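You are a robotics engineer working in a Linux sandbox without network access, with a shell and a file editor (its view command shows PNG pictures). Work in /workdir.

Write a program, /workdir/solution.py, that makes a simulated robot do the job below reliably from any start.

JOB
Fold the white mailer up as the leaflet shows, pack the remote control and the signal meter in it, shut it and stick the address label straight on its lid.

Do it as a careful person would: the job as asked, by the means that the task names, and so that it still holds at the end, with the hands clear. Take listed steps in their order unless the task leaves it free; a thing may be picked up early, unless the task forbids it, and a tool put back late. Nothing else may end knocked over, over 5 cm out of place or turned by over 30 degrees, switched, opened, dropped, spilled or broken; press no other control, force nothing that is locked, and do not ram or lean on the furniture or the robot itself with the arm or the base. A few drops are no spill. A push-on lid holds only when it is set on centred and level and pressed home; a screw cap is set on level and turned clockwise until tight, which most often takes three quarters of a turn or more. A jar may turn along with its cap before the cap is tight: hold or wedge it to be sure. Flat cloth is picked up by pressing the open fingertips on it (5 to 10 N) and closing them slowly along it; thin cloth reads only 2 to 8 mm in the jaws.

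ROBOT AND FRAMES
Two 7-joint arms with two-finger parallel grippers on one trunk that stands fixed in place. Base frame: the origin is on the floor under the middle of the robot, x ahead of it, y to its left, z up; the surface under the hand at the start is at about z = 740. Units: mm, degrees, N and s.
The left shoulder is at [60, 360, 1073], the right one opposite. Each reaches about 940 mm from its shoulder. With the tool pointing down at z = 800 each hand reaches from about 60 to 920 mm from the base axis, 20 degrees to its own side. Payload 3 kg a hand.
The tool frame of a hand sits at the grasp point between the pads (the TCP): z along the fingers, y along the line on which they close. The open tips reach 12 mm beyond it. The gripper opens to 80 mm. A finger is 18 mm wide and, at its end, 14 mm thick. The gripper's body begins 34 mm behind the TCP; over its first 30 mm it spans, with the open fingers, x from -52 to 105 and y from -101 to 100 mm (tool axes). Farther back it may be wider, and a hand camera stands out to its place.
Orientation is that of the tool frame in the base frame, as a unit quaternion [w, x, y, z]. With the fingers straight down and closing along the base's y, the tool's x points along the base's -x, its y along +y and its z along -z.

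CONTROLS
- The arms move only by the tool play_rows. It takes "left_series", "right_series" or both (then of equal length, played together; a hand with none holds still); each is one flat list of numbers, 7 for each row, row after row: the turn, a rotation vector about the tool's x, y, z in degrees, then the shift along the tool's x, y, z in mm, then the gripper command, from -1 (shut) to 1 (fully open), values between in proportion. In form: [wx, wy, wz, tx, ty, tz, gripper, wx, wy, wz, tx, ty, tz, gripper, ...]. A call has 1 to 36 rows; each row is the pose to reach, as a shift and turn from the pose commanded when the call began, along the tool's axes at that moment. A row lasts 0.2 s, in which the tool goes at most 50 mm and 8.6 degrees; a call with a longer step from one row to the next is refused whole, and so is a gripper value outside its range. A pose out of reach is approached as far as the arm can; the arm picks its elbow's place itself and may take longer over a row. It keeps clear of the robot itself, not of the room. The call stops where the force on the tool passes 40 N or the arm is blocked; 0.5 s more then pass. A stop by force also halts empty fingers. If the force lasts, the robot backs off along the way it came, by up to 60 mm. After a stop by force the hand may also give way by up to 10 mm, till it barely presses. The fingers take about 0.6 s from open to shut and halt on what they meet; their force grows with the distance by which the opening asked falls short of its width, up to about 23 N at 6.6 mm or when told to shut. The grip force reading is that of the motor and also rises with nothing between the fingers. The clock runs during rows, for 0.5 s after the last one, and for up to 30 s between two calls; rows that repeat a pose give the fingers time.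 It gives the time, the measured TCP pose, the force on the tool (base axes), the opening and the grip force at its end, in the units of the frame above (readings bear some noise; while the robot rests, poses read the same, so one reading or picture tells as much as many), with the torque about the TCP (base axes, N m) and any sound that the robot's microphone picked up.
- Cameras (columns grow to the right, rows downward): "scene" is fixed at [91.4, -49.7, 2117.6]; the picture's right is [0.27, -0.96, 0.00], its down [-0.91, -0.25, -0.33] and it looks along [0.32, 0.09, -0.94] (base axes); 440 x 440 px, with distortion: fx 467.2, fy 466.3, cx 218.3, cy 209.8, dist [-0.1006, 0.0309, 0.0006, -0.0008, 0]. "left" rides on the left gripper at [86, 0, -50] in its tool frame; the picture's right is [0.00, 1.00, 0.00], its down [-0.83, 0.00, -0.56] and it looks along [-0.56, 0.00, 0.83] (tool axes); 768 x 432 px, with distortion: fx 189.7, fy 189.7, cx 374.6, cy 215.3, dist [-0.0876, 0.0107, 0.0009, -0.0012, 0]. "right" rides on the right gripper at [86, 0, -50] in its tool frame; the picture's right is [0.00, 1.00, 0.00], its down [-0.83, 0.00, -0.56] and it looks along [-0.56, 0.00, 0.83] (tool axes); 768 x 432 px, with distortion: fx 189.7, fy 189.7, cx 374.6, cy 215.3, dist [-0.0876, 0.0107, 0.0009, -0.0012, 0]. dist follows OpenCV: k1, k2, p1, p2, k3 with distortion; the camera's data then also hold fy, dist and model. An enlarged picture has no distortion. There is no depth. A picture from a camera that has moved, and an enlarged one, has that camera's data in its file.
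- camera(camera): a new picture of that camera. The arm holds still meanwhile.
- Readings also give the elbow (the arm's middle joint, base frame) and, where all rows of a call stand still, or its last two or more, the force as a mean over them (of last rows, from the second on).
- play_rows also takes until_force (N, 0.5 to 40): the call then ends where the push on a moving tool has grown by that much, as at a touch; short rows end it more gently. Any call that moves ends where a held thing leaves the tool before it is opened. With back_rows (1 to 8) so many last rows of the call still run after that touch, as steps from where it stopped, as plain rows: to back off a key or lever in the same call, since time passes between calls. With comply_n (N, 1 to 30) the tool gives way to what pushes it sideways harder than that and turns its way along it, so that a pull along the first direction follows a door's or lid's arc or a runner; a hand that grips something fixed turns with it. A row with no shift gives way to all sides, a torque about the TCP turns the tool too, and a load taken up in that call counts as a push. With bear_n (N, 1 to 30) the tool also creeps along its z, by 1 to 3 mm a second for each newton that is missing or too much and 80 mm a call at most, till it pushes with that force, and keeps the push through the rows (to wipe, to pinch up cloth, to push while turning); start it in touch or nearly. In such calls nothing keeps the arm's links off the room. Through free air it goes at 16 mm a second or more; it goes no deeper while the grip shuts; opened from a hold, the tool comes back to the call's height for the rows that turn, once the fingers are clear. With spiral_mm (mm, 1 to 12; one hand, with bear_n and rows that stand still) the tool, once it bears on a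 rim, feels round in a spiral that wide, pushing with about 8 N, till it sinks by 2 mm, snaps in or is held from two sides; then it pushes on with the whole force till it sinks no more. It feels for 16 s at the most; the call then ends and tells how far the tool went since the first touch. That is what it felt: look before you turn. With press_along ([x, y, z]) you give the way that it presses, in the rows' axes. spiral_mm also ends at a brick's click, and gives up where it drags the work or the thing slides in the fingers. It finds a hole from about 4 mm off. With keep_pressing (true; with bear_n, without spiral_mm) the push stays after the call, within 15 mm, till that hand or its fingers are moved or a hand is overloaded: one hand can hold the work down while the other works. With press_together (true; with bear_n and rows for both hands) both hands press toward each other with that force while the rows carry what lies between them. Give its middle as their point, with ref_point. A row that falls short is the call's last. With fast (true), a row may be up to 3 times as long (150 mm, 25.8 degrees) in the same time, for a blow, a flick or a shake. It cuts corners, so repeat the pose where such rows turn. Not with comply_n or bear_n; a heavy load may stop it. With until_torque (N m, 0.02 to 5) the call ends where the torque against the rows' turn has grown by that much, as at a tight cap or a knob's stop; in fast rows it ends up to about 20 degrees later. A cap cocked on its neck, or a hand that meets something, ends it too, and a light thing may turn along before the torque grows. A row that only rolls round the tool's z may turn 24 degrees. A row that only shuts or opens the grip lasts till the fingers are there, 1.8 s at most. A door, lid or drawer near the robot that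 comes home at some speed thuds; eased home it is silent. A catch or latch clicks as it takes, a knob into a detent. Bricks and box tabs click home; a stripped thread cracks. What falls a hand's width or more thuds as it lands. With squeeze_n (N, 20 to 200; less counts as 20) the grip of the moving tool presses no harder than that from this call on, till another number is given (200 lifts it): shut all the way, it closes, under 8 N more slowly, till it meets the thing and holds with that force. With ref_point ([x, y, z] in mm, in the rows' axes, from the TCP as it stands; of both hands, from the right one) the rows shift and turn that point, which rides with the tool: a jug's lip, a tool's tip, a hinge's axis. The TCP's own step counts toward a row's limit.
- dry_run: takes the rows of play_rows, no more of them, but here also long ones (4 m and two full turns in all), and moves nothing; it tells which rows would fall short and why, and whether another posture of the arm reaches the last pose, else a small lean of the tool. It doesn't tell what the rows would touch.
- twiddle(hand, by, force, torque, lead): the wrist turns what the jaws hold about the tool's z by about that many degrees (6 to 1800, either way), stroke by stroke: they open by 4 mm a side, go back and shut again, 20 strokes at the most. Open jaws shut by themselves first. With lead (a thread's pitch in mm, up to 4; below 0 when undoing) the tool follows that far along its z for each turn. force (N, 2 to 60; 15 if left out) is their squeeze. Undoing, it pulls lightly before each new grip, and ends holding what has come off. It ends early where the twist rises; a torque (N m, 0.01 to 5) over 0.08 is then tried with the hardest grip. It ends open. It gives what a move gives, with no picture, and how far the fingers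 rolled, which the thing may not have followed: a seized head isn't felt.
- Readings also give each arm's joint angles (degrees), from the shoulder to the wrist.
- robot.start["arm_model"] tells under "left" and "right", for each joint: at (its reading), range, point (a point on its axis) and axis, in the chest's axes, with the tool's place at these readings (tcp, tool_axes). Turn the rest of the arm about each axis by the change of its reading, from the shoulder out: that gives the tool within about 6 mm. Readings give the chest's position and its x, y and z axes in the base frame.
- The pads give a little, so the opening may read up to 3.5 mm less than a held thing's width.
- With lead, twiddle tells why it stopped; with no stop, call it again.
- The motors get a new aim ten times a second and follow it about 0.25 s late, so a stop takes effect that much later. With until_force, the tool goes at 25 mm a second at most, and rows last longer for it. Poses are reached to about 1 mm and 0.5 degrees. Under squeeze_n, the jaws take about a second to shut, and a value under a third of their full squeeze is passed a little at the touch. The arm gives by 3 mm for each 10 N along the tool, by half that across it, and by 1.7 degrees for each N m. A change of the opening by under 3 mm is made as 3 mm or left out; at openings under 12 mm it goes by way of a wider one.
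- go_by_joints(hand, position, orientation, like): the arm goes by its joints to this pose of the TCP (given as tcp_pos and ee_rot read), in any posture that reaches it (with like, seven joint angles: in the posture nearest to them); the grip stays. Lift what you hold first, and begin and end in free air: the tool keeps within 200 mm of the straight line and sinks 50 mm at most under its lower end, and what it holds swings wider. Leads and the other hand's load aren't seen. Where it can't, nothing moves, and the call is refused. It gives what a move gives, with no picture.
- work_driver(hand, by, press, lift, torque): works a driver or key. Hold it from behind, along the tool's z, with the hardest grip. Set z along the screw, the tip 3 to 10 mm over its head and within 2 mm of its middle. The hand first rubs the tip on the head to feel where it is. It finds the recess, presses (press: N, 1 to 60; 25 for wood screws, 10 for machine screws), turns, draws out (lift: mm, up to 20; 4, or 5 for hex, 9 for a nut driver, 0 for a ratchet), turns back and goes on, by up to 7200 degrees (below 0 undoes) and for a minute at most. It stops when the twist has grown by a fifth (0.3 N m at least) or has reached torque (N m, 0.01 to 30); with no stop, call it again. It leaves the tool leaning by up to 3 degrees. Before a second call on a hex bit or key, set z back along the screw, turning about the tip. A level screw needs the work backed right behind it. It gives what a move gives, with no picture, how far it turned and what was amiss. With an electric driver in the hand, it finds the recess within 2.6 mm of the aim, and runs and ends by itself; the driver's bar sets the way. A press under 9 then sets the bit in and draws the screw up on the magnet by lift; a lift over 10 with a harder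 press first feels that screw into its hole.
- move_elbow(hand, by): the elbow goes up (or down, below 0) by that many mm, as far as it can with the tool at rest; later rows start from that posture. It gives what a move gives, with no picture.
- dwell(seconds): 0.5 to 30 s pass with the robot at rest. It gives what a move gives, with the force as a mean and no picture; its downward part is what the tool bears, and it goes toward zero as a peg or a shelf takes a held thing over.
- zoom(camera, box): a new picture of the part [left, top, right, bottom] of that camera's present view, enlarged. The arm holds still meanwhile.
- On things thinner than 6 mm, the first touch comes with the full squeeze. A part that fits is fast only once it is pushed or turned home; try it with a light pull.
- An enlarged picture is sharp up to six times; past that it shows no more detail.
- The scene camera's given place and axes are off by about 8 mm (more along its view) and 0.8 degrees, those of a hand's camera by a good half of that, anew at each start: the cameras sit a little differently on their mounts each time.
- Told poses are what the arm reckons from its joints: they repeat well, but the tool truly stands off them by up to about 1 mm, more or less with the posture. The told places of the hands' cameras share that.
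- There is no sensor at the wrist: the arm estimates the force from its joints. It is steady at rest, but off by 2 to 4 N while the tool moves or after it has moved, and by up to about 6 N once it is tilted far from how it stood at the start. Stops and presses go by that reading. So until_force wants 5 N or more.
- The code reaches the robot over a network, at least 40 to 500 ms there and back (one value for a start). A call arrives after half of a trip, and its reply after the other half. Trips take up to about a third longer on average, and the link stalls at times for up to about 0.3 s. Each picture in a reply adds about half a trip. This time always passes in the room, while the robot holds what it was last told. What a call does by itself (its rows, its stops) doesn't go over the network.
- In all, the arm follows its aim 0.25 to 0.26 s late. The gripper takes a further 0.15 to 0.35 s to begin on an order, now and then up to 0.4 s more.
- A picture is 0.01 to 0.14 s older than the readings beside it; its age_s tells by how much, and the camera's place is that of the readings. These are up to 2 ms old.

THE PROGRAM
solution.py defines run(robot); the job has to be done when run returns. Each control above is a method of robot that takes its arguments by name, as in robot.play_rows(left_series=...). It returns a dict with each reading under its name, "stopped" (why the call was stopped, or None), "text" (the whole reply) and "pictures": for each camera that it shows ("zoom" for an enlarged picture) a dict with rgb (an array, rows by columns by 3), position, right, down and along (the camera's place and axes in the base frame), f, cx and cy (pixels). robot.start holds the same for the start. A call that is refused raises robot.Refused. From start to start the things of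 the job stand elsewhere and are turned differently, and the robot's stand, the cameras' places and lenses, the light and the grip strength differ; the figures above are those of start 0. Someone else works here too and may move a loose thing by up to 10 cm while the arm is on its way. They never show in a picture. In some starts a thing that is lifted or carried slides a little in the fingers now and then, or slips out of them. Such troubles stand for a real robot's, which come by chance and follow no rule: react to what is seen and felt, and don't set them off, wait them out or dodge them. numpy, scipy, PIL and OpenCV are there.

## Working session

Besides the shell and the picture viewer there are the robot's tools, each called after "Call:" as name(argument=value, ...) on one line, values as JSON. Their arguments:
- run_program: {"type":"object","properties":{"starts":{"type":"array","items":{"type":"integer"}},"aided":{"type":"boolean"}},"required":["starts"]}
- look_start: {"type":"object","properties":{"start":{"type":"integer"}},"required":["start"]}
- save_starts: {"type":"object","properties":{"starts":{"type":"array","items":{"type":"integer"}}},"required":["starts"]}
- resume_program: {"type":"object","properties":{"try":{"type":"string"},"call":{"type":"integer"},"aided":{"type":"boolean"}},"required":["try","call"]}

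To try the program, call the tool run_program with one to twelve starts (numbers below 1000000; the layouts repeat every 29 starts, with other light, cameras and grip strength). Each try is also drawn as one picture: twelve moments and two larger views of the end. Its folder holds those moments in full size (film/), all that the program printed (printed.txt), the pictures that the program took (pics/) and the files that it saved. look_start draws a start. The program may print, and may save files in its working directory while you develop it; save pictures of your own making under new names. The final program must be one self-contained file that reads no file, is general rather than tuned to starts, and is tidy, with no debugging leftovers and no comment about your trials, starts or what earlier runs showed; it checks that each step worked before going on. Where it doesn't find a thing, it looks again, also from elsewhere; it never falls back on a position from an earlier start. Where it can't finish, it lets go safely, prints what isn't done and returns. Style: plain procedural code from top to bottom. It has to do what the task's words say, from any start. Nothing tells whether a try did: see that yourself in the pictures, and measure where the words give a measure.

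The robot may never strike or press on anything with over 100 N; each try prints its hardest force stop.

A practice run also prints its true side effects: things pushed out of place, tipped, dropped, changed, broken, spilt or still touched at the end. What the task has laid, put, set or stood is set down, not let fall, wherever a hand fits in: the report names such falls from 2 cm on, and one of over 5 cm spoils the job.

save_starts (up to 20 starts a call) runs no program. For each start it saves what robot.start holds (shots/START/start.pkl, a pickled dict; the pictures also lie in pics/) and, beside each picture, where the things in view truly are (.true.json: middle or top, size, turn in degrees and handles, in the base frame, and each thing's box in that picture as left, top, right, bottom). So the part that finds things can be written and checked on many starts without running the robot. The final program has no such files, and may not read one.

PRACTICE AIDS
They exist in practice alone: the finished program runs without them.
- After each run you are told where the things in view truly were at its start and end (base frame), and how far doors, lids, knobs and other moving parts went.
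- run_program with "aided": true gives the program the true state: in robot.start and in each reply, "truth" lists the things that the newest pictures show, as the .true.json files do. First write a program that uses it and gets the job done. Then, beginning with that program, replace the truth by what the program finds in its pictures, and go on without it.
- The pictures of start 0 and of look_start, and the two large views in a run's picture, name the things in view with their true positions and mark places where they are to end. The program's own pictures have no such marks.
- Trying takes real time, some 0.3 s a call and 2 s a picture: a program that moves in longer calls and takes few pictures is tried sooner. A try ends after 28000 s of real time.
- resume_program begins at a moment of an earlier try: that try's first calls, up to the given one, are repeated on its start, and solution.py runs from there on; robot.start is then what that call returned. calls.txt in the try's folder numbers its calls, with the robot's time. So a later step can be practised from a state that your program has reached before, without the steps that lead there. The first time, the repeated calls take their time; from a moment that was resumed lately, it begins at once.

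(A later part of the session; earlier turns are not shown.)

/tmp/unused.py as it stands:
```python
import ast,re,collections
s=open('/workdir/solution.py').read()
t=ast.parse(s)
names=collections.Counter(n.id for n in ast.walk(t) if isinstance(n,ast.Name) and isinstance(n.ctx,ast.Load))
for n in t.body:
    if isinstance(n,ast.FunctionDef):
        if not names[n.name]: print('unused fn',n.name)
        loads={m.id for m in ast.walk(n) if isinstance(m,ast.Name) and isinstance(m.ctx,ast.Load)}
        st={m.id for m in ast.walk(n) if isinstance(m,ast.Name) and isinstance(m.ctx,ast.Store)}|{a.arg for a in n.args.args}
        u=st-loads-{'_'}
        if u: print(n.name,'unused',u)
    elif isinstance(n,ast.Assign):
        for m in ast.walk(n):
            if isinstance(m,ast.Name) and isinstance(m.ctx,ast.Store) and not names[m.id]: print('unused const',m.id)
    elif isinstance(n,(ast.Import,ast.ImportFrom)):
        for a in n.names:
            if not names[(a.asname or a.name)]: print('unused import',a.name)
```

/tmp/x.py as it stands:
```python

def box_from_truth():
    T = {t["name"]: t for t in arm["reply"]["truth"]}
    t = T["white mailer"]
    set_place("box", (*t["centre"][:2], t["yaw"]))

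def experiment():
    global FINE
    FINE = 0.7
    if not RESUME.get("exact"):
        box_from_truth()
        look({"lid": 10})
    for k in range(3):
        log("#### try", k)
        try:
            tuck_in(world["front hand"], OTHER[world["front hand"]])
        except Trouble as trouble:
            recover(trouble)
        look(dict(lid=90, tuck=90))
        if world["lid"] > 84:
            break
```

Call:
resume_program(try="128_start177", call=425, aided=true)

```text
start 177: the program ran to its end; ended at 923 s after 22 calls; force stops 0; side effects: none; picture: runs/132_start177/film.png
truly, at the start (base frame, mm): white mailer middle [506.0, 157.0, 741.0], turned -72.0 degrees; remote control middle [634.0, 424.0, 748.0], turned 76.0 degrees; white mailer inside top [510.0, 158.0, 743.0], turned -72.0 degrees; signal meter middle [753.0, 358.0, 748.0], turned 175.0 degrees; address label middle [709.0, -274.0, 815.0], turned -88.0 degrees; white mailer right front ear middle [465.0, 23.0, 741.0], turned to -0.0 degrees (shut 90.0, open 0.0); white mailer right inner wall middle [564.0, -24.0, 741.0], turned to -0.0 degrees (shut 90.0, open 0.0); white mailer right wall top middle [555.0, 7.0, 741.0], turned to -0.0 degrees (shut 90.0, open 0.0); white mailer right outer wall middle [544.0, 38.0, 741.0], turned to -0.0 degrees (shut 90.0, open 0.0); white mailer left inner wall middle [447.0, 338.0, 741.0], turned to -0.0 degrees (shut 90.0, open 0.0); white mailer left wall top middle [457.0, 308.0, 741.0], turned to -0.0 degrees (shut 90.0, open 0.0); white mailer right back ear middle [617.0, 72.0, 741.0], turned to 0.0 degrees (shut 90.0, open 0.0); white mailer front wall middle [429.0, 132.0, 741.0], turned to 0.0 degrees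 (shut 90.0, open 0.0); white mailer left outer wall middle [467.0, 277.0, 741.0], turned to -0.0 degrees (shut 90.0, open 0.0); white mailer left back ear middle [546.0, 291.0, 741.0], turned to 0.0 degrees (shut 90.0, open 0.0); white mailer left front ear middle [395.0, 242.0, 741.0], turned to -0.0 degrees (shut 90.0, open 0.0)
truly, at the end (base frame, mm): address label middle [709.0, -274.0, 815.0], turned -88.0 degrees; white mailer lid middle [520.0, 12.0, 798.0], turned to 91.5 degrees (shut 90.0, open 0.0); white mailer right wall top middle [613.0, 10.0, 800.0], turned to 93.5 degrees (shut 90.0, open 0.0); white mailer front wall middle [519.0, -40.0, 771.0], turned to 89.3 degrees (shut 90.0, open 0.0); white mailer back wall middle [522.0, 63.0, 771.0], turned to 91.2 degrees (shut 90.0, open 0.0); white mailer tuck flap middle [519.0, -37.0, 770.0], turned to 88.0 degrees (shut 90.0, open 0.0); white mailer right lid wing middle [605.0, 11.0, 777.0], turned to 90.1 degrees (shut 90.0, open 0.0); white mailer right inner wall middle [609.0, 10.0, 771.0], turned to 85.8 degrees (shut 90.0, open 0.0); white mailer right outer wall middle [616.0, 10.0, 771.0], turned to 89.5 degrees (shut 90.0, open 0.0); white mailer left wall top middle [428.0, 14.0, 800.0], turned to 93.9 degrees (shut 90.0, open 0.0); white mailer left lid wing middle [436.0, 15.0, 777.0], turned to 90.0 degrees (shut 90.0, open 0.0); white mailer left inner wall middle [431.0, 14.0, 771.0], turned to 85.4 degrees (shut 90.0, open 0.0); white mailer left outer wall middle [424.0, 14.0, 771.0], turned to 89.6 degrees (shut 90.0, open 0.0); label feeder middle [750.0, -273.0, 777.0], turned -88.0 degrees; leaflet middle [953.0, 94.0, 873.0], turned -89.0 degrees
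truly, parts that move: white mailer right front ear turns from 90 (shut) to 0 (open) degrees: -0 at the start, -0 to -0 on the way, -0 at the end; white mailer right inner wall turns from 90 (shut) to 0 (open) degrees: -0 at the start, -0 to 85.8 on the way, 85.8 at the end; white mailer right wall top turns from 90 (shut) to 0 (open) degrees: -0 at the start, -0 to 93.5 on the way, 93.5 at the end; white mailer right outer wall turns from 90 (shut) to 0 (open) degrees: -0 at the start, -0 to 89.6 on the way, 89.5 at the end; white mailer left inner wall turns from 90 (shut) to 0 (open) degrees: -0 at the start, -0 to 85.4 on the way, 85.4 at the end; white mailer left wall top turns from 90 (shut) to 0 (open) degrees: -0 at the start, -0 to 93.9 on the way, 93.9 at the end; white mailer right back ear turns from 90 (shut) to 0 (open) degrees: 0 at the start, 0 to 0 on the way, 0 at the end; white mailer front wall turns from 90 (shut) to 0 (open) degrees: 0 at the start, 0 to 90.1 on the way, 89.3 at the end
step 0 calls 447 t 922.4
```

```bash
cd /workdir && dev/L 132_start177 "try 0" "END" 190 | grep -v "lift_off\|dwel" | sed -E 's/ (remote|meter)@\[[^]]*\][-0-9t]*//g'; python mk.py resume=126_start161:12 call=467 exp=/tmp/x.py keep=0
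```

```text
[430] #### try 0
[434] tuck_in:1646 | l [-0.3 175.3 123.9] F[3.4 2.7 1.3] w80.0 | r [-0.1 8.2 221.2] F[2 -1.8 -0.7] w80.0 
[435] tuck_in:1647 | r [0.5 -51.6 105.5] F[2.4 0.5 1.7] w80.0 lid=50.8 lo=89.6 box@[0.9 -2.2 1]0
[436] tuck_in:1650 | l [-0.1 58.4 30] F[4.3 2.9 0.5] w80.0 | r [-0 -33.6 106.7] F[0.3 -3.6 0.7] w44.1 tuck=78.3 box@[1 -4.2 1]0
[437] tuck_in:1654 | r [0.2 -31.6 83.9] F[0.2 0.1 4.9] w28.9 back=90.2 lid=66.2 tuck=113.0 box@[0.9 -0.2 1]0
[438] tuck_in:1657 | r [0.8 -44.1 59.8] F[-3 -7.2 16.8] w32.4 front=89.3 back=91.2 lid=91.5 tuck=88.0 box@[0.9 -2.2 1]0
[440] tuck_in:1660 | r [-0.5 -40.2 200.5] F[1.4 -0.5 -0.7] w33.1 
[441] tuck_in:1661 | l [-0.4 175.3 123.4] F[4.2 1.7 0.5] w80.0 
[447] == fit_box cpu 0.8 [520.1 11.3 -1.9] share 0.84 box err uv[0.2 -0.7] yaw -0.9 (age 0) front=94/89 back=90/91 lid=90/92 tuck=99/88 lw=94/90 lfe=90 lbe=90 lo=90 lt=90/94 li=90/85 rw=90/9
[447] END cpu 2.171036202
126_start161 call 467
```

Call:
resume_program(try="126_start161", call=467, aided=true)

```text
start 161: the program ran to its end; ended at 973 s after 17 calls; force stops 1, the hardest at 49 N; side effects: none; picture: runs/133_start161/film.png
truly, at the start (base frame, mm): white mailer middle [436.0, -111.0, 741.0], turned -92.0 degrees; remote control middle [578.0, 227.0, 748.0], turned 97.0 degrees; white mailer inside top [440.0, -111.0, 743.0], turned -92.0 degrees; signal meter middle [644.0, 380.0, 748.0], turned -121.0 degrees; address label middle [692.0, -338.0, 815.0], turned -89.0 degrees; white mailer left inner wall middle [443.0, 79.0, 741.0], turned to -0.0 degrees (shut 90.0, open 0.0); white mailer right back ear middle [511.0, -229.0, 741.0], turned to 0.0 degrees (shut 90.0, open 0.0); white mailer left wall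 top middle [442.0, 47.0, 741.0], turned to -0.0 degrees (shut 90.0, open 0.0); white mailer right lid wing middle [592.0, -223.0, 741.0], turned to 0.0 degrees (shut 90.0, open 0.0); white mailer right outer wall middle [431.0, -236.0, 741.0], turned to -0.0 degrees (shut 90.0, open 0.0); white mailer right wall top middle [430.0, -269.0, 741.0], turned to -0.0 degrees (shut 90.0, open 0.0); white mailer left back ear middle [520.0, 1.0, 741.0], turned to 0.0 degrees (shut 90.0, open 0.0); white mailer right inner wall middle [428.0, -301.0, 741.0], turned to 0.0 degrees (shut 90.0, open 0.0); white mailer left outer wall middle [441.0, 14.0, 741.0], turned to -0.0 degrees (shut 90.0, open 0.0); white mailer back wall middle [517.0, -114.0, 741.0], turned to -0.0 degrees (shut 90.0, open 0.0); white mailer left lid wing middle [600.0, -11.0, 741.0], turned to 0.0 degrees (shut 90.0, open 0.0)
truly, at the end (base frame, mm): white mailer middle [470.0, 5.0, 741.0], turned 1.0 degrees; remote control middle [470.0, 9.0, 751.0], turned -179.0 degrees; white mailer inside top [470.0, 9.0, 743.0], turned 1.0 degrees; signal meter middle [473.0, 9.0, 767.0], turned 1.0 degrees; address label middle [692.0, -338.0, 815.0], turned -89.0 degrees; white mailer lid middle [470.0, 5.0, 798.0], turned to 91.5 degrees (shut 90.0, open 0.0); white mailer front wall middle [470.0, -47.0, 771.0], turned to 89.3 degrees (shut 90.0, open 0.0); white mailer right wall top middle [563.0, 6.0, 800.0], turned to 92.5 degrees (shut 90.0, open 0.0); white mailer tuck flap middle [470.0, -44.0, 770.0], turned to 88.1 degrees (shut 90.0, open 0.0); white mailer back wall middle [469.0, 56.0, 771.0], turned to 91.2 degrees (shut 90.0, open 0.0); white mailer right front ear middle [563.0, -24.0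, 770.0], turned to 89.4 degrees (shut 90.0, open 0.0); white mailer right back ear middle [562.0, 34.0, 769.0], turned to 89.5 degrees (shut 90.0, open 0.0); white mailer right lid wing middle [555.0, 7.0, 777.0], turned to 89.5 degrees (shut 90.0, open 0.0); white mailer right inner wall middle [559.0, 6.0, 772.0], turned to 86.8 degrees (shut 90.0, open 0.0); white mailer left wall top middle [377.0, 4.0, 800.0], turned to 93.8 degrees (shut 90.0, open 0.0); white mailer right outer wall middle [566.0, 6.0, 771.0], turned to 89.5 degrees (shut 90.0, open 0.0)
truly, parts that move: white mailer left inner wall turns from 90 (shut) to 0 (open) degrees: -0 at the start, -0 to 109.8 on the way, 85.5 at the end; white mailer right back ear turns from 90 (shut) to 0 (open) degrees: 0 at the start, -40 to 147.6 on the way, 89.5 at the end; white mailer left wall top turns from 90 (shut) to 0 (open) degrees: -0 at the start, -0.4 to 98.2 on the way, 93.8 at the end; white mailer right lid wing turns from 90 (shut) to 0 (open) degrees: 0 at the start, 0 to 151.6 on the way, 89.5 at the end; white mailer right outer wall turns from 90 (shut) to 0 (open) degrees: -0 at the start, -0.2 to 90.5 on the way, 89.5 at the end; white mailer right wall top turns from 90 (shut) to 0 (open) degrees: -0 at the start, -0.4 to 92.8 on the way, 92.5 at the end; white mailer left back ear turns from 90 (shut) to 0 (open) degrees: 0 at the start, -40 to 147.8 on the way, 89.5 at the end; white mailer right inner wall turns from 90 (shut) to 0 (open) degrees: 0 at the start, 0 to 113.8 on the way, 86.8 at the end
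step 0 calls 484 t 973.0
```

```bash
cd /workdir && dev/L 133_start161 "try 0" "END" 190 | grep -v "lift_off\|dwel" | sed -E 's/ (remote|meter)@\[[^]]*\][-0-9t]*//g'; grep -n "def roll_side" -B32 -A62 src/e_fold.py | cut -d- -f2- | cut -c1-125; cat runs/1[012][0-9]_start*/printed.txt | grep Trouble | cut -c1-50 | sed 's/in row.*//' | sort | uniq -c | sort -rn
```

```text
[467] #### try 0
[471] tuck_in:1646 | l [0.4 174.9 122.6] F[1.3 0.8 1.5] w79.6 | r [-0.1 8.1 221.3] F[-1.5 1.2 -1.8] w80.1 lbe=89.5 rbe=89.5
[472] tuck_in:1647 | r [-0 -51.6 105] F[0.2 0.9 0.9] w80.1 lid=51.3 lfe=89.4
[473] tuck_in:1650 | l [-0.2 58.2 29.2] F[2.1 -0.2 1.7] w79.6 | r [-0.1 -33.4 107.1] F[-0.7 1.5 1.1] w44.5 lid=50.1 tuck=77.0 box@[-0.1 -3.3 1]-0
[474] tuck_in:1654 | r [0.6 -31.4 83.6] F[0.9 -2.4 1.2] w28.9 lid=65.6 tuck=114.7 box@[-0.1 -0.3 1]1
[475] tuck_in:1657 | r [0.3 -44.2 59.5] F[-1.8 -3 15.4] w33.8 front=89.3 lid=91.5 tuck=88.1 box@[-0.1 -2.3 1]1
[477] tuck_in:1660 | r [-0.3 -40.7 200.1] F[0.2 1.1 -0.9] w34.8 
[478] tuck_in:1661 | l [0.1 174.1 123.9] F[2.7 -0.9 2.4] w79.6 
[484] == fit_box cpu 0.9 [469.8 3.4 0.4] share 0.77 box err uv[-0.2 -1.6] yaw -0.6 (age 0) front=98/89 back=90/91 lid=90/92 tuck=102/88 lw=92 lfe=90 lbe=90 lo=90 lt=90/94 li=90 rw=92/90 rfe=
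[484] END cpu 2.000880291

def side_finger(hand, u, z, opening=0, v=-30, tilt=0, trailing=False):
    """The pose that puts the outer corner of the finger nearer to the mailer's middle, or of the other, at a point."""
    across = SIDE[hand] * (1 if trailing else -1) * np.sign(along_box(tool(270)[:, 1])[0]) * (opening / 2 + 13)
    return at(SIDE[hand] * u, v, z, tool(270, tilt, mirrored(hand, 180)), opening, (0, across, 12))


def note_side(hand, *angles):
    world.update(zip(SIDE_PANELS[hand], map(float, angles)))


def curl_side(hand):
    """Take a flat side up by its edge, stand its outer wall against the ears and lay its inner wall over them."""
    def finger(*spot, **more):
        return side_finger(hand, *spot, **more)

    def hem(distance, z):
        return finger(160 + distance, z)

    pry_up({hand: hem}, 57, {hand: sum(world[panel] for panel in SIDE_PANELS[hand])})
    go(hand, finger(214, 2.8), finger(210, 16), finger(204, 32, 12), finger(184, 61, 12), finger(160, 81, 12), mm=6)
    note_side(hand, 50, 10, 22)
    arc = [(95.8, 1.5) + 100.3 * unit(angle + 22.5) for angle in range(35, 93, 3)]
    go(hand, *[finger(*spot, 12) for spot in arc], *[finger(*arc[-1], 12, tilt=tilt) for tilt in range(0, 36, 5)])
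    over = []
    for angle in np.linspace(142, 215, 18):
        sink = np.clip((angle - 142) / 15, 0, 1) * np.array([1.5 * unit(angle)[1], 2.5])
        spot = (95.4, 60.5) + 14.8 * unit(angle - 22) - sink
        over.append(finger(*spot, 12, tilt=max(0, 195 - angle), trailing=True))
    go(hand, *over, finger(44, 70, 12), mm=4, degrees=5)


282:def roll_side(hand):
    """Roll a side wall over the ears and lock it, while the other hand holds the front wall."""
    def astride(u, z, opening, v, tilt, lean):
        return side_finger(hand, *laid((u - 95.8, z - 1.5), (95.8, 1.5, -lean)), opening, v, tilt + lean)

    other, (outer, top, inner) = OTHER[hand], (world[panel] for panel in SIDE_PANELS[hand])
    curled = outer > 30 and top + inner > 52
    lean = np.clip(86 - outer, 24, 38) if curled else 26
    above = astride(52, 150, 70, -30, 0, lean) if curled else side_finger(hand, 226, 160)
    bring_hands({other: wall_grip(other, 125, 36), hand: above}, (other, ELBOW_OUT))
    go(other, wall_grip(other, 75, 36))
    go(other, wall_grip(other, 38, 36), mm=13)
    pinch_card(other)
    if curled:
        go(hand, astride(52, 100, 70, -30, 0, lean), astride(44, 70, 70, -30, 0, lean), mm=8)
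    else:
        curl_side(hand)
        go(hand, *[astride(44, 70, 12, -30, 0, now) for now in np.linspace(0, lean, 7)],
           *[astride(44, 70, 70, -30, 0, lean)] * 3)
    note_side(hand, 52, 42, 54)
    spots = [(44, 70, 70, -30, 0, lean), (47, 61, 62, -24, 7, lean), (50, 60, 36, -16, 10, 0), (54, 43, 31.5, -7, 4, 0),
             (63, 31, 22.5, 0, 0, 0), (72, 31, 13, 0, 0, 0)]
    for stretch in zip(spots, spots[1:]):
        persist(hand, *[astride(*spot) for spot in np.linspace(*stretch, 8)[1:]], mm=4)
    seat_tab(hand)
    go(other, *[shifted(other, opening=30)] * 3, shifted(other, (0, 0, 82), 30))


def seat_tab(hand):
    """Guide the inner wall down between the fingers and press it with the palm, till its tab clicks into the floor."""
    def astride(z, opening, u, tilt=0):
        return at(SIDE[hand] * u, 0, z, tool(270, tilt, mirrored(hand, 0)), opening)

    go(hand, *[astride(31, 28, 86)] * 3, astride(22.5, 28, 86), mm=4)
    clicks = arm["clicks"]
    for play in (0.2, -0.2, 0.5, -0.6):
        go(hand, *[astride(22.5, 2 * (99 - u), u) for u in (87.5, 89, 90.5, 92)], *[astride(22.5, 0, 92.3)] * 4)
        thickness, middle = width(hand), abs(tip(hand)[0])
        if not 7.5 < thickness < 12:
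            raise Trouble("the side wall did not roll over the ears")
        for gap in thickness + play - 0.35 * np.arange(4):
            go(hand, *[astride(20.5, 15, middle)] * 3)
            free, z = force(hand)[2], 12
            if jaws(hand, gap) < thickness + 0.6:
                break
        persist(hand, *[astride(z, gap, middle)] * 3, mm=1.2, slack=30)
        z -= np.clip((25 - force(hand)[2] + free) / 2.8, 0, 4.5)
        persist(hand, *[astride(z, gap, middle)] * 5, mm=1.2, slack=30)
        z += 1
        persist(hand, *[astride(z, 15, middle + 1)] * 4, slack=30)
        for tilt in (3, 4.5, 3.5):
            z -= np.clip((22 - force(hand)[2] + free) / 3.5, -2, 2.5)
            persist(hand, *[astride(z, 15, middle + 0.7 * tilt, tilt)] * 6, mm=1.2, slack=30)
        go(hand, astride(22.5, 15, middle + 1), mm=4)
        if arm["clicks"] > clicks:
            break
    go(hand, *[astride(22.5, 40, 92.3)] * 4, astride(90, 40, 92.3))
     65 Trouble: a move was stopped: stopped 
     15 Trouble: injected slip
     15 Trouble: a finger came down on something
     13 Trouble: a flap slipped off the finger
      9 Trouble: the remote slipped out of the fingers
      9 Trouble: the meter slipped out of the fingers
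      8 Trouble: the side wall did not roll over the ears
      7 Trouble: the remote was not between the fingers
      7 Trouble: the left hand fell short of its aim
      5 Trouble: a finger came down on something by the re
      3 Trouble: the meter does not lie still
      3 Trouble: the card was not between the fingers
      2 Trouble: rolling a side wall failed
      2 Trouble: packing the remote failed
      1 Trouble: the right hand fell short of its aim
      1 Trouble: the right arm found no way
      1 Trouble: the meter was not between the fingers
      1 Trouble: the mailer was not found
      1 Trouble: the mailer could not be brought to a free
      1 Trouble: shutting the lid failed
      1 Trouble: packing the meter failed
      1 Trouble: not all of the things were found
      1 Trouble: folding the ears in failed
      1 Trouble: creasing the wings failed
      1 Trouble: a move was stopped: stopped (right hand):
      1 <run_path>.Trouble: the left hand fell short of it
      1     raise Trouble(f"the {hand} hand fell short of 
```

```bash
cd /workdir && F='s/ q\[[^]]*\]//g; s/ (remote|meter)@\[[^]]*\][-0-9t]*//g'; dev/L 126_start161 "step 8" "step 9" 230 | sed -E "$F" | grep -v "lift_off\|edge_on\|feel_t" | sed -n 7,32p; echo; dev/L 126_start166 "step 8" "step 9" 230 | sed -E "$F" | grep -v "lift_off\|edge_on\|feel_t" | sed -n 7,19p; grep -l "did not roll" runs/1[012][0-9]_start*/printed.txt | tr '\n' ' '
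```

```text
[325] pry_up:1234 | l [-236 -30.4 1.7] F[-1.4 2.2 -0.4] w0.0 lt=0 li=14 box@[0.2 -1.2 2]-0
[326] curl_side:1370 | l [-179.1 -30 81] F[-2.1 2.5 -0.7] w11.7 lo=32 lt=13 li=37
[327] curl_side:1373 | l [-70.3 -29.7 83.5] F[-2.1 0.6 6.7] w11.7 lfe=90 lbe=90 lo=90 lt=17 li=40
[328] curl_side:1379 | l [-62.8 -30 69.7] F[-1 2.8 -0.4] w12.0 lo=87 lt=63 li=26
[329] roll_side:1399 | l [-122 -30.6 64.3] F[1.6 1.9 0.7] w69.7 lfe=87 lbe=88 lo=61 lt=61 li=28
[330] persist:176 | l [-114.5 -23.8 52.4] F[1 1.5 2.4] w62.4 lt=72 li=31
[331] persist:176 | l [-80.9 -15.7 55.2] F[-1.5 0.8 0.9] w36.9 lfe=89 lo=87
[332] persist:176 | l [-82.6 -7.3 41.5] F[1.3 0.9 2.4] w31.7 lt=89 li=43
[333] persist:176 | l [-86.4 -0.6 31.6] F[-0.9 -0.2 3.3] w23.4 lo=89 lt=98 li=58
[334] persist:176 | l [-89.3 -0.6 31.4] F[2.1 -0.6 1.8] w18.2 lt=91 li=72
[335] seat_tab:1415 | l [-85.8 -0.1 22.4] F[0 2.3 2.5] w28.3 lt=98 li=60
[336] seat_tab:1418 | l [-90.6 -0.8 23.3] F[2.3 0.9 2.6] w15.6 lt=76 li=94
[336] TROUBLE the side wall did not roll over the ears achieve:1888 <lambda>:1914 roll_side:1406 seat_tab:1421
[337] let_go:1863 | l [-91.4 0.2 22.6] F[0.9 1.7 1.4] w39.8 li=81
[339] let_go:1863 | r [64.1 -52.7 37.9] F[-1 0.7 -0.1] w26.8 
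[345] == fit_box cpu 1.0 [422.8 -30.1 -89.9] share 0.87 box err uv[0.1 0.8] yaw 0.1 (age 0) front=91 back=90 lid=-83/-81 tuck=67/65 lw=92/90 lfe=90 lbe=74/88 lo=50 lt=68/55 li=31/48 rw=92/90 rfe=90 rbe=90/89 ro=90/90 rt=90/93 ri=9
[349] roll_side:1392 | r [63.7 -52.9 75.1] F[-1.3 1 -1.1] w36.4 
[350] roll_side:1393 | r [63.6 -52.9 37.8] F[-0.2 1.3 -0.8] w36.4 
[351] pinch_card:1131 | r [63.8 -52.8 37.7] F[-0.5 1.6 -0.6] w2.9 
[352] roll_side:1396 | l [-132.4 -30.4 58.8] F[0.4 3.1 1.1] w69.7 
[353] persist:176 | l [-123.9 -24.3 48.2] F[0.2 3.2 1.7] w62.7 
[354] persist:176 | l [-80.1 -16.4 54.8] F[-2 1.9 1] w36.4 lfe=89 lo=89 lt=58 li=50
[355] persist:176 | l [-82.6 -7.5 41.4] F[-0.9 1.3 -0.3] w29.9 lt=74 li=62
[356] persist:176 | l [-87 -0.3 30.8] F[-1.6 2.7 1.4] w21.3 lt=82 li=78
[357] persist:176 | l [-90 -0.3 31] F[0.7 0.6 1.4] w16.4 li=86
[358] seat_tab:1415 | l [-85.9 0.1 22.5] F[0.8 1 0.3] w28.6 li=75

[329] pry_up:1234 | l [-236 -29.8 3.7] F[-0 -1 -0.8] w0.0 lt=-0 li=15 box@[0.7 -1.7 2]0
[330] curl_side:1370 | l [-179.2 -29.8 80.9] F[-2.4 1 -1.1] w11.8 lo=32 lt=13 li=37
[331] curl_side:1373 | l [-70.4 -29.6 84.2] F[-1 -0.3 5.6] w11.8 lfe=90 lbe=90 lo=90 lt=17 li=41
[332] curl_side:1379 | l [-63.2 -29.9 69.9] F[-0.4 0.7 -1] w11.9 lo=86 lt=65 li=25
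[333] roll_side:1399 | l [-122.3 -30 64.5] F[-0.2 0.4 -1.1] w70.1 lfe=87 lbe=88 lo=60 lt=63
[334] persist:176 | l [-114.9 -23.7 52.8] F[-0.9 -0.4 -0.3] w62.2 lo=58 lt=74 li=30
[335] persist:176 | l [-80.6 -16.2 55] F[-0.9 -1.5 -0.8] w36.0 lfe=89 lo=87 lt=76 li=32
[336] persist:176 | l [-82.2 -7.2 41.7] F[1.8 -1 2] w33.0 lt=85 li=49
[337] persist:176 | l [-87.2 0.3 31.4] F[2 -1 1.2] w24.2 lo=89 lt=98 li=61
[338] persist:176 | l [-89.1 -0 32.2] F[6.2 -1.4 0.8] w17.6 lt=88 li=77 box@[-1.3 -1.8 2]0
[339] seat_tab:1415 | l [-85.9 0.3 22.5] F[2 0.9 -0.8] w27.8 lt=95 li=66 box@[0.7 -1.7 2]0
[340] seat_tab:1418 | l [-91.8 -0.1 23.8] F[4.1 -0.3 1.7] w9.2 lt=71 li=109
[341] seat_tab:1423 | l [-92.3 0.1 20.2] F[1.1 0.4 -0.3] w15.2 
runs/100_start7/printed.txt runs/104_start7/printed.txt runs/109_start7/printed.txt runs/110_start144/printed.txt runs/126_start161/printed.txt runs/127_start192/printed.txt runs/127_start198/printed.txt runs/128_start170/printed.txt 
```

```bash
cd /workdir && python mk.py final && python /tmp/unused.py; awk 'length>120' solution.py; cp solution.py /tmp/final_134.py; diff /tmp/final_126.py solution.py
```

```text
1649,1650c1649,1653
<     go(back, fence(90, 110, 45), fence(90, 70))
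<     go(back, fence(90, 53.3), mm=6)
---
>     # The fingers close slowly, so that the one on the lid stays in its place although they follow the arm late.
>     move({front: [pushing(144, 5, opening) for opening in np.linspace(76.5, 44, 11)],
>           back: [fence(90, 110, 45), *[fence(90, distance) for distance in (70, 64, 58, 53.3)]]}, mm=25)
>     if width(front) > 52:
>         raise Trouble("the mailer slid away under the fingers")
```

Call:
run_program(starts=[179,180,181,182,183,184,185,186,187,188])

```text
start 179: the program ran to its end; ended at 1173 s after 556 calls; force stops 0; side effects: none; picture: runs/134_start179/film.png
truly, at the start (base frame, mm): white mailer middle [464.0, 16.0, 741.0], turned -164.0 degrees; remote control middle [458.0, 347.0, 748.0], turned 11.0 degrees; white mailer inside top [465.0, 13.0, 743.0], turned -164.0 degrees; signal meter middle [597.0, 201.0, 748.0], turned -18.0 degrees; address label middle [641.0, -383.0, 815.0], turned -99.0 degrees; white mailer tuck flap middle [531.0, -210.0, 741.0], turned to -0.0 degrees (shut 90.0, open 0.0); white mailer lid middle [509.0, -138.0, 741.0], turned to -0.0 degrees (shut 90.0, open 0.0); white mailer left lid wing middle [611.0, -108.0, 741.0], turned to 0.0 degrees (shut 90.0, open 0.0); white mailer left front ear middle [551.0, 125.0, 741.0], turned to -0.0 degrees (shut 90.0, open 0.0); white mailer back wall middle [487.0, -61.0, 741.0], turned to -0.0 degrees (shut 90.0, open 0.0); white mailer left back ear middle [596.0, -27.0, 741.0], turned to 0.0 degrees (shut 90.0, open 0.0); white mailer right lid wing middle [408.0, -168.0, 741.0], turned to 0.0 degrees (shut 90.0, open 0.0); white mailer left inner wall middle [646.0, 70.0, 741.0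], turned to -0.0 degrees (shut 90.0, open 0.0); white mailer left wall top middle [616.0, 61.0, 741.0], turned to -0.0 degrees (shut 90.0, open 0.0); white mailer left outer wall middle [584.0, 52.0, 741.0], turned to -0.0 degrees (shut 90.0, open 0.0); label feeder middle [681.0, -389.0, 777.0], turned -99.0 degrees
truly, at the end (base frame, mm): white mailer middle [447.0, -4.0, 741.0], turned 0.0 degrees; remote control middle [448.0, 2.0, 751.0], turned -179.0 degrees; white mailer inside top [447.0, 0.0, 743.0], turned 0.0 degrees; signal meter middle [452.0, 1.0, 767.0], turned 0.0 degrees; address label middle [470.0, -5.0, 800.0], turned 1.0 degrees; white mailer lid middle [447.0, -3.0, 798.0], turned to 91.5 degrees (shut 90.0, open 0.0); white mailer back wall middle [446.0, 47.0, 771.0], turned to 91.1 degrees (shut 90.0, open 0.0); white mailer front wall middle [447.0, -56.0, 771.0], turned to 89.3 degrees (shut 90.0, open 0.0); white mailer right wall top middle [539.0, -3.0, 800.0], turned to 92.8 degrees (shut 90.0, open 0.0); white mailer tuck flap middle [447.0, -53.0, 770.0], turned to 88.1 degrees (shut 90.0, open 0.0); white mailer right lid wing middle [531.0, -2.0, 777.0], turned to 90.0 degrees (shut 90.0, open 0.0); white mailer right inner wall middle [536.0, -3.0, 771.0], turned to 86.5 degrees (shut 90.0, open 0.0); white mailer right outer wall middle [543.0, -3.0, 771.0], turned to 89.5 degrees (shut 90.0, open 0.0); white mailer left wall top middle [354.0, -4.0, 800.0], turned to 93.8 degrees (shut 90.0, open 0.0); white mailer left front ear middle [354.0, -34.0, 770.0], turned to 89.4 degrees (shut 90.0, open 0.0); white mailer left lid wing middle [362.0, -3.0, 777.0], turned to 89.9 degrees (shut 90.0, open 0.0)
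truly, parts that move: white mailer tuck flap turns from 90 (shut) to 0 (open) degrees: -0 at the start, -0 to 112.6 on the way, 88.1 at the end; white mailer lid turns from 90 (shut) to 0 (open) degrees: -0 at the start, -140 to 91.5 on the way, 91.5 at the end; white mailer left lid wing turns from 90 (shut) to 0 (open) degrees: 0 at the start, 0 to 151.8 on the way, 89.9 at the end; white mailer left front ear turns from 90 (shut) to 0 (open) degrees: -0 at the start, -32.8 to 143.2 on the way, 89.4 at the end; white mailer back wall turns from 90 (shut) to 0 (open) degrees: -0 at the start, -0 to 151.2 on the way, 91.1 at the end; white mailer left back ear turns from 90 (shut) to 0 (open) degrees: 0 at the start, -45.6 to 147.6 on the way, 89.5 at the end; white mailer right lid wing turns from 90 (shut) to 0 (open) degrees: 0 at the start, 0 to 152.1 on the way, 90 at the end; white mailer left inner wall turns from 90 (shut) to 0 (open) degrees: -0 at the start, -0 to 108.4 on the way, 85.5 at the end
The mailer is folded, packed, shut and labelled.

start 180: the program ran to its end; ended at 1194 s after 554 calls; force stops 1, the hardest at 40 N; side effects: none; picture: runs/134_start180/film.png
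truly, at the start (base frame, mm): white mailer middle [563.0, 106.0, 741.0], turned 57.0 degrees; remote control middle [354.0, 369.0, 748.0], turned 37.0 degrees; white mailer inside top [560.0, 108.0, 743.0], turned 57.0 degrees; signal meter middle [561.0, 431.0, 748.0], turned -84.0 degrees; address label middle [608.0, -239.0, 815.0], turned -93.0 degrees; white mailer right lid wing middle [486.0, 282.0, 741.0], turned to 0.0 degrees (shut 90.0, open 0.0); white mailer right back ear middle [559.0, 245.0, 741.0], turned to 0.0 degrees (shut 90.0, open 0.0); white mailer right inner wall middle [667.0, 265.0, 741.0], turned to 0.0 degrees (shut 90.0, open 0.0); white mailer right wall top middle [649.0, 239.0, 741.0], turned to 0.0 degrees (shut 90.0, open 0.0); white mailer right outer wall middle [631.0, 211.0, 741.0], turned to -0.0 degrees (shut 90.0, open 0.0); white mailer lid middle [429.0, 193.0, 741.0], turned to -0.0 degrees (shut 90.0, open 0.0); white mailer tuck flap middle [365.0, 234.0, 741.0], turned to -0.0 degrees (shut 90.0, open 0.0); white mailer back wall middle [495.0, 150.0, 741.0], turned to -0.0 degrees (shut 90.0, open 0.0); white mailer left inner wall middle [460.0, -54.0, 741.0], turned to 0.0 degrees (shut 90.0, open 0.0); white mailer left wall top middle [477.0, -27.0, 741.0], turned to 0.0 degrees (shut 90.0, open 0.0); white mailer left back ear middle [434.0, 52.0, 741.0], turned to 0.0 degrees (shut 90.0, open 0.0)
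truly, at the end (base frame, mm): signal meter middle [437.0, 27.0, 767.0], turned 0.0 degrees; address label middle [462.0, 20.0, 800.0], turned 0.0 degrees; white mailer lid middle [439.0, 22.0, 798.0], turned to 91.5 degrees (shut 90.0, open 0.0); white mailer back wall middle [439.0, 73.0, 771.0], turned to 91.1 degrees (shut 90.0, open 0.0); white mailer right wall top middle [532.0, 22.0, 800.0], turned to 92.3 degrees (shut 90.0, open 0.0); white mailer front wall middle [439.0, -30.0, 771.0], turned to 89.3 degrees (shut 90.0, open 0.0); white mailer tuck flap middle [439.0, -27.0, 770.0], turned to 88.1 degrees (shut 90.0, open 0.0); white mailer right lid wing middle [524.0, 23.0, 777.0], turned to 90.3 degrees (shut 90.0, open 0.0); white mailer right inner wall middle [528.0, 22.0, 772.0], turned to 87.0 degrees (shut 90.0, open 0.0); white mailer right outer wall middle [535.0, 22.0, 771.0], turned to 89.5 degrees (shut 90.0, open 0.0); white mailer left wall top middle [347.0, 22.0, 800.0], turned to 93.8 degrees (shut 90.0, open 0.0); white mailer left front ear middle [347.0, -8.0, 770.0], turned to 89.4 degrees (shut 90.0, open 0.0); white mailer left lid wing middle [355.0, 23.0, 777.0], turned to 90.1 degrees (shut 90.0, open 0.0); white mailer left inner wall middle [350.0, 22.0, 771.0], turned to 85.5 degrees (shut 90.0, open 0.0); white mailer left outer wall middle [343.0, 22.0, 771.0], turned to 89.6 degrees (shut 90.0, open 0.0); label feeder middle [649.0, -242.0, 777.0], turned -93.0 degrees
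truly, parts that move: white mailer right lid wing turns from 90 (shut) to 0 (open) degrees: 0 at the start, 0 to 152.6 on the way, 90.3 at the end; white mailer right back ear turns from 90 (shut) to 0 (open) degrees: 0 at the start, -43.2 to 148 on the way, 89.5 at the end; white mailer right inner wall turns from 90 (shut) to 0 (open) degrees: 0 at the start, 0 to 112 on the way, 87 at the end; white mailer right wall top turns from 90 (shut) to 0 (open) degrees: 0 at the start, -0.4 to 92.7 on the way, 92.3 at the end; white mailer right outer wall turns from 90 (shut) to 0 (open) degrees: -0 at the start, -0 to 90.5 on the way, 89.5 at the end; white mailer lid turns from 90 (shut) to 0 (open) degrees: -0 at the start, -140 to 91.5 on the way, 91.5 at the end; white mailer tuck flap turns from 90 (shut) to 0 (open) degrees: -0 at the start, -0 to 114.9 on the way, 88.1 at the end; white mailer back wall turns from 90 (shut) to 0 (open) degrees: -0 at the start, -0 to 150.5 on the way, 91.1 at the end
Trouble: a move was stopped: stopped in row 1 (left hand): the force on the tool passed its limit at 40 N (the readings are from after the stop); the commanded pose is now the measured one
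The mailer is folded, packed, shut and labelled.

start 181: the program ran to its end; ended at 1219 s after 635 calls; force stops 2, the hardest at 40 N; side effects: none; picture: runs/134_start181/film.png
truly, at the start (base frame, mm): white mailer middle [606.0, 4.0, 741.0], turned 62.0 degrees; remote control middle [725.0, 408.0, 748.0], turned 68.0 degrees; white mailer inside top [603.0, 6.0, 743.0], turned 62.0 degrees; signal meter middle [492.0, 307.0, 748.0], turned 11.0 degrees; address label middle [501.0, -385.0, 815.0], turned -76.0 degrees; white mailer right inner wall middle [694.0, 173.0, 741.0], turned to -0.0 degrees (shut 90.0, open 0.0); white mailer right lid wing middle [513.0, 172.0, 741.0], turned to 0.0 degrees (shut 90.0, open 0.0); white mailer right back ear middle [589.0, 143.0, 741.0], turned to 0.0 degrees (shut 90.0, open 0.0); white mailer left wall top middle [533.0, -137.0, 741.0], turned to -0.0 degrees (shut 90.0, open 0.0); white mailer left inner wall middle [518.0, -165.0, 741.0], turned to -0.0 degrees (shut 90.0, open 0.0); white mailer left outer wall middle [548.0, -107.0, 741.0], turned to -0.0 degrees (shut 90.0, open 0.0); white mailer right wall top middle [679.0, 144.0, 741.0], turned to -0.0 degrees (shut 90.0, open 0.0); white mailer left back ear middle [482.0, -61.0, 741.0], turned to 0.0 degrees (shut 90.0, open 0.0); white mailer right outer wall middle [664.0, 115.0, 741.0], turned to -0.0 degrees (shut 90.0, open 0.0); white mailer left front ear middle [623.0, -135.0, 741.0], turned to -0.0 degrees (shut 90.0, open 0.0); white mailer left lid wing middle [415.0, -16.0, 741.0], turned to 0.0 degrees (shut 90.0, open 0.0)
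truly, at the end (base frame, mm): signal meter middle [470.0, 20.0, 767.0], turned -178.0 degrees; address label middle [494.0, 14.0, 800.0], turned 0.0 degrees; white mailer lid middle [472.0, 15.0, 798.0], turned to 91.5 degrees (shut 90.0, open 0.0); white mailer back wall middle [472.0, 65.0, 771.0], turned to 91.1 degrees (shut 90.0, open 0.0); white mailer right wall top middle [565.0, 15.0, 801.0], turned to 90.0 degrees (shut 90.0, open 0.0); white mailer front wall middle [472.0, -38.0, 771.0], turned to 89.3 degrees (shut 90.0, open 0.0); white mailer tuck flap middle [472.0, -35.0, 770.0], turned to 88.1 degrees (shut 90.0, open 0.0); white mailer right front ear middle [565.0, -14.0, 770.0], turned to 89.4 degrees (shut 90.0, open 0.0); white mailer right lid wing middle [557.0, 16.0, 777.0], turned to 89.0 degrees (shut 90.0, open 0.0); white mailer right inner wall middle [561.0, 15.0, 772.0], turned to 89.3 degrees (shut 90.0, open 0.0); white mailer right outer wall middle [568.0, 15.0, 771.0], turned to 89.5 degrees (shut 90.0, open 0.0); white mailer left wall top middle [379.0, 14.0, 800.0], turned to 92.9 degrees (shut 90.0, open 0.0); white mailer left front ear middle [379.0, -16.0, 770.0], turned to 89.4 degrees (shut 90.0, open 0.0); white mailer left lid wing middle [387.0, 15.0, 777.0], turned to 89.2 degrees (shut 90.0, open 0.0); white mailer left inner wall middle [383.0, 14.0, 771.0], turned to 86.4 degrees (shut 90.0, open 0.0); white mailer left outer wall middle [376.0, 14.0, 771.0], turned to 89.5 degrees (shut 90.0, open 0.0)
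truly, parts that move: white mailer right inner wall turns from 90 (shut) to 0 (open) degrees: -0 at the start, -0 to 115.7 on the way, 89.3 at the end; white mailer right lid wing turns from 90 (shut) to 0 (open) degrees: 0 at the start, 0 to 150.1 on the way, 89 at the end; white mailer right back ear turns from 90 (shut) to 0 (open) degrees: 0 at the start, -39.1 to 147.9 on the way, 89.5 at the end; white mailer left wall top turns from 90 (shut) to 0 (open) degrees: -0 at the start, -0.4 to 98.2 on the way, 92.9 at the end; white mailer left inner wall turns from 90 (shut) to 0 (open) degrees: -0 at the start, -0 to 109 on the way, 86.4 at the end; white mailer left outer wall turns from 90 (shut) to 0 (open) degrees: -0 at the start, -0.5 to 90.4 on the way, 89.5 at the end; white mailer right wall top turns from 90 (shut) to 0 (open) degrees: -0 at the start, -0.4 to 90.1 on the way, 90 at the end; white mailer left back ear turns from 90 (shut) to 0 (open) degrees: 0 at the start, -39.1 to 148 on the way, 89.5 at the end
Trouble: the meter slipped out of the fingers
Trouble: the meter was not between the fingers
Trouble: a move was stopped: stopped in row 4 (left hand): the force on the tool passed its limit at 40 N (the readings are from after the stop); the commanded pose is now the measured one
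Trouble: a move was stopped: stopped in row 4 (left hand): the force on the tool passed its limit at 40 N (the readings are from after the stop); the commanded pose is now the measured one
The mailer is folded, packed, shut and labelled.

start 182: the program ran to its end; ended at 1140 s after 597 calls; force stops 0; side effects: none; picture: runs/134_start182/film.png
truly, at the start (base frame, mm): white mailer middle [366.0, -142.0, 741.0], turned -89.0 degrees; remote control middle [603.0, 197.0, 748.0], turned 171.0 degrees; white mailer inside top [370.0, -142.0, 743.0], turned -89.0 degrees; signal meter middle [340.0, 211.0, 748.0], turned -119.0 degrees; address label middle [622.0, -359.0, 815.0], turned -86.0 degrees; white mailer right lid wing middle [528.0, -245.0, 741.0], turned to 0.0 degrees (shut 90.0, open 0.0); label feeder middle [663.0, -356.0, 777.0], turned -86.0 degrees; white mailer right back ear middle [447.0, -255.0, 741.0], turned to 0.0 degrees (shut 90.0, open 0.0); white mailer lid middle [526.0, -139.0, 741.0], turned to -0.0 degrees (shut 90.0, open 0.0); white mailer tuck flap middle [602.0, -137.0, 741.0], turned to -0.0 degrees (shut 90.0, open 0.0); white mailer back wall middle [447.0, -140.0, 741.0], turned to -0.0 degrees (shut 90.0, open 0.0); white mailer right outer wall middle [368.0, -267.0, 741.0], turned to -0.0 degrees (shut 90.0, open 0.0); white mailer right wall top middle [369.0, -300.0, 741.0], turned to -0.0 degrees (shut 90.0, open 0.0); white mailer right inner wall middle [369.0, -332.0, 741.0], turned to -0.0 degrees (shut 90.0, open 0.0); white mailer left lid wing middle [524.0, -33.0, 741.0], turned to 0.0 degrees (shut 90.0, open 0.0); leaflet middle [824.0, -17.0, 873.0], turned -90.0 degrees
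truly, at the end (base frame, mm): signal meter middle [450.0, -2.0, 767.0], turned -2.0 degrees; address label middle [468.0, -4.0, 800.0], turned -1.0 degrees; white mailer lid middle [446.0, -3.0, 798.0], turned to 91.5 degrees (shut 90.0, open 0.0); white mailer back wall middle [446.0, 48.0, 771.0], turned to 91.1 degrees (shut 90.0, open 0.0); white mailer front wall middle [445.0, -55.0, 771.0], turned to 89.3 degrees (shut 90.0, open 0.0); white mailer right wall top middle [538.0, -4.0, 800.0], turned to 92.4 degrees (shut 90.0, open 0.0); white mailer tuck flap middle [445.0, -52.0, 770.0], turned to 88.1 degrees (shut 90.0, open 0.0); white mailer right lid wing middle [530.0, -3.0, 777.0], turned to 89.7 degrees (shut 90.0, open 0.0); white mailer right inner wall middle [535.0, -4.0, 772.0], turned to 86.9 degrees (shut 90.0, open 0.0); white mailer left wall top middle [353.0, -2.0, 800.0], turned to 93.6 degrees (shut 90.0, open 0.0); white mailer right outer wall middle [542.0, -4.0, 771.0], turned to 89.5 degrees (shut 90.0, open 0.0); white mailer left front ear middle [353.0, -31.0, 770.0], turned to 89.4 degrees (shut 90.0, open 0.0); white mailer left lid wing middle [361.0, -1.0, 777.0], turned to 89.4 degrees (shut 90.0, open 0.0); white mailer left inner wall middle [357.0, -2.0, 771.0], turned to 85.7 degrees (shut 90.0, open 0.0); white mailer left outer wall middle [350.0, -2.0, 771.0], turned to 89.5 degrees (shut 90.0, open 0.0); label feeder middle [663.0, -356.0, 777.0], turned -86.0 degrees
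truly, parts that move: white mailer right lid wing turns from 90 (shut) to 0 (open) degrees: 0 at the start, 0 to 152 on the way, 89.7 at the end; white mailer right back ear turns from 90 (shut) to 0 (open) degrees: 0 at the start, -39 to 147.8 on the way, 89.5 at the end; white mailer lid turns from 90 (shut) to 0 (open) degrees: -0 at the start, -140 to 91.5 on the way, 91.5 at the end; white mailer tuck flap turns from 90 (shut) to 0 (open) degrees: -0 at the start, -0 to 115.3 on the way, 88.1 at the end; white mailer back wall turns from 90 (shut) to 0 (open) degrees: -0 at the start, -0 to 149.5 on the way, 91.1 at the end; white mailer right outer wall turns from 90 (shut) to 0 (open) degrees: -0 at the start, -0.4 to 90.5 on the way, 89.5 at the end; white mailer right wall top turns from 90 (shut) to 0 (open) degrees: -0 at the start, -0.4 to 92.8 on the way, 92.4 at the end; white mailer right inner wall turns from 90 (shut) to 0 (open) degrees: -0 at the start, -0 to 114.6 on the way, 86.9 at the end
Trouble: the meter slipped out of the fingers
The mailer is folded, packed, shut and labelled.

start 183: the program ran to its end; ended at 1054 s after 520 calls; force stops 1, the hardest at 50 N; side effects: none; picture: runs/134_start183/film.png
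truly, at the start (base frame, mm): white mailer middle [466.0, 72.0, 741.0], turned -150.0 degrees; remote control middle [390.0, 383.0, 748.0], turned -140.0 degrees; white mailer inside top [468.0, 69.0, 743.0], turned -150.0 degrees; signal meter middle [709.0, 356.0, 748.0], turned -154.0 degrees; address label middle [585.0, -319.0, 815.0], turned -55.0 degrees; white mailer right lid wing middle [454.0, -120.0, 741.0], turned to 0.0 degrees (shut 90.0, open 0.0); white mailer lid middle [546.0, -67.0, 741.0], turned to -0.0 degrees (shut 90.0, open 0.0); white mailer right back ear middle [406.0, -54.0, 741.0], turned to 0.0 degrees (shut 90.0, open 0.0); white mailer back wall middle [507.0, 2.0, 741.0], turned to -0.0 degrees (shut 90.0, open 0.0); white mailer tuck flap middle [584.0, -133.0, 741.0], turned to -0.0 degrees (shut 90.0, open 0.0); white mailer right outer wall middle [357.0, 10.0, 741.0], turned to -0.0 degrees (shut 90.0, open 0.0); white mailer right wall top middle [329.0, -6.0, 741.0], turned to -0.0 degrees (shut 90.0, open 0.0); white mailer left lid wing middle [638.0, -15.0, 741.0], turned to 0.0 degrees (shut 90.0, open 0.0); white mailer left back ear middle [606.0, 60.0, 741.0], turned to 0.0 degrees (shut 90.0, open 0.0); white mailer right inner wall middle [301.0, -22.0, 741.0], turned to -0.0 degrees (shut 90.0, open 0.0); white mailer right front ear middle [327.0, 84.0, 741.0], turned to -0.0 degrees (shut 90.0, open 0.0)
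truly, at the end (base frame, mm): signal meter middle [448.0, 36.0, 767.0], turned 2.0 degrees; address label middle [466.0, 30.0, 800.0], turned 1.0 degrees; white mailer lid middle [444.0, 31.0, 798.0], turned to 91.5 degrees (shut 90.0, open 0.0); white mailer back wall middle [443.0, 81.0, 771.0], turned to 91.1 degrees (shut 90.0, open 0.0); white mailer right wall top middle [537.0, 32.0, 800.0], turned to 92.9 degrees (shut 90.0, open 0.0); white mailer front wall middle [445.0, -22.0, 771.0], turned to 89.3 degrees (shut 90.0, open 0.0); white mailer tuck flap middle [445.0, -19.0, 770.0], turned to 88.0 degrees (shut 90.0, open 0.0); white mailer right lid wing middle [528.0, 33.0, 777.0], turned to 90.2 degrees (shut 90.0, open 0.0); white mailer right inner wall middle [533.0, 32.0, 771.0], turned to 86.4 degrees (shut 90.0, open 0.0); white mailer right outer wall middle [540.0, 32.0, 771.0], turned to 89.5 degrees (shut 90.0, open 0.0); white mailer left wall top middle [351.0, 28.0, 800.0], turned to 94.0 degrees (shut 90.0, open 0.0); white mailer left front ear middle [352.0, -1.0, 770.0], turned to 89.4 degrees (shut 90.0, open 0.0); white mailer left lid wing middle [359.0, 30.0, 777.0], turned to 89.2 degrees (shut 90.0, open 0.0); white mailer left inner wall middle [355.0, 28.0, 771.0], turned to 85.3 degrees (shut 90.0, open 0.0); white mailer left outer wall middle [348.0, 28.0, 771.0], turned to 89.6 degrees (shut 90.0, open 0.0); label feeder middle [619.0, -295.0, 777.0], turned -55.0 degrees
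truly, parts that move: white mailer right lid wing turns from 90 (shut) to 0 (open) degrees: 0 at the start, 0 to 152.4 on the way, 90.2 at the end; white mailer lid turns from 90 (shut) to 0 (open) degrees: -0 at the start, -140 to 91.5 on the way, 91.5 at the end; white mailer right back ear turns from 90 (shut) to 0 (open) degrees: 0 at the start, -50.1 to 147.9 on the way, 89.5 at the end; white mailer back wall turns from 90 (shut) to 0 (open) degrees: -0 at the start, -0 to 152.4 on the way, 91.1 at the end; white mailer tuck flap turns from 90 (shut) to 0 (open) degrees: -0 at the start, -0 to 113.8 on the way, 88 at the end; white mailer right outer wall turns from 90 (shut) to 0 (open) degrees: -0 at the start, -0 to 90.5 on the way, 89.5 at the end; white mailer right wall top turns from 90 (shut) to 0 (open) degrees: -0 at the start, -0.4 to 93.1 on the way, 92.9 at the end; white mailer left lid wing turns from 90 (shut) to 0 (open) degrees: 0 at the start, 0 to 151 on the way, 89.2 at the end
The mailer is folded, packed, shut and labelled.

start 184: the program ran to its end; ended at 1161 s after 523 calls; force stops 0; side effects: none; picture: runs/134_start184/film.png
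truly, at the start (base frame, mm): white mailer middle [600.0, 136.0, 741.0], turned -89.0 degrees; remote control middle [505.0, 563.0, 748.0], turned 176.0 degrees; white mailer inside top [604.0, 136.0, 743.0], turned -89.0 degrees; signal meter middle [683.0, 539.0, 748.0], turned -175.0 degrees; address label middle [661.0, -220.0, 815.0], turned -91.0 degrees; white mailer right front ear middle [523.0, 19.0, 741.0], turned to -0.0 degrees (shut 90.0, open 0.0); white mailer right inner wall middle [604.0, -55.0, 741.0], turned to -0.0 degrees (shut 90.0, open 0.0); white mailer right wall top middle [604.0, -23.0, 741.0], turned to -0.0 degrees (shut 90.0, open 0.0); white mailer right outer wall middle [603.0, 10.0, 741.0], turned to -0.0 degrees (shut 90.0, open 0.0); white mailer left front ear middle [518.0, 249.0, 741.0], turned to -0.0 degrees (shut 90.0, open 0.0); white mailer left inner wall middle [595.0, 326.0, 741.0], turned to -0.0 degrees (shut 90.0, open 0.0); white mailer front wall middle [519.0, 134.0, 741.0], turned to 0.0 degrees (shut 90.0, open 0.0); white mailer left wall top middle [596.0, 294.0, 741.0], turned to -0.0 degrees (shut 90.0, open 0.0); white mailer right back ear middle [682.0, 23.0, 741.0], turned to 0.0 degrees (shut 90.0, open 0.0); white mailer left outer wall middle [597.0, 261.0, 741.0], turned to -0.0 degrees (shut 90.0, open 0.0); label feeder middle [702.0, -220.0, 777.0], turned -91.0 degrees
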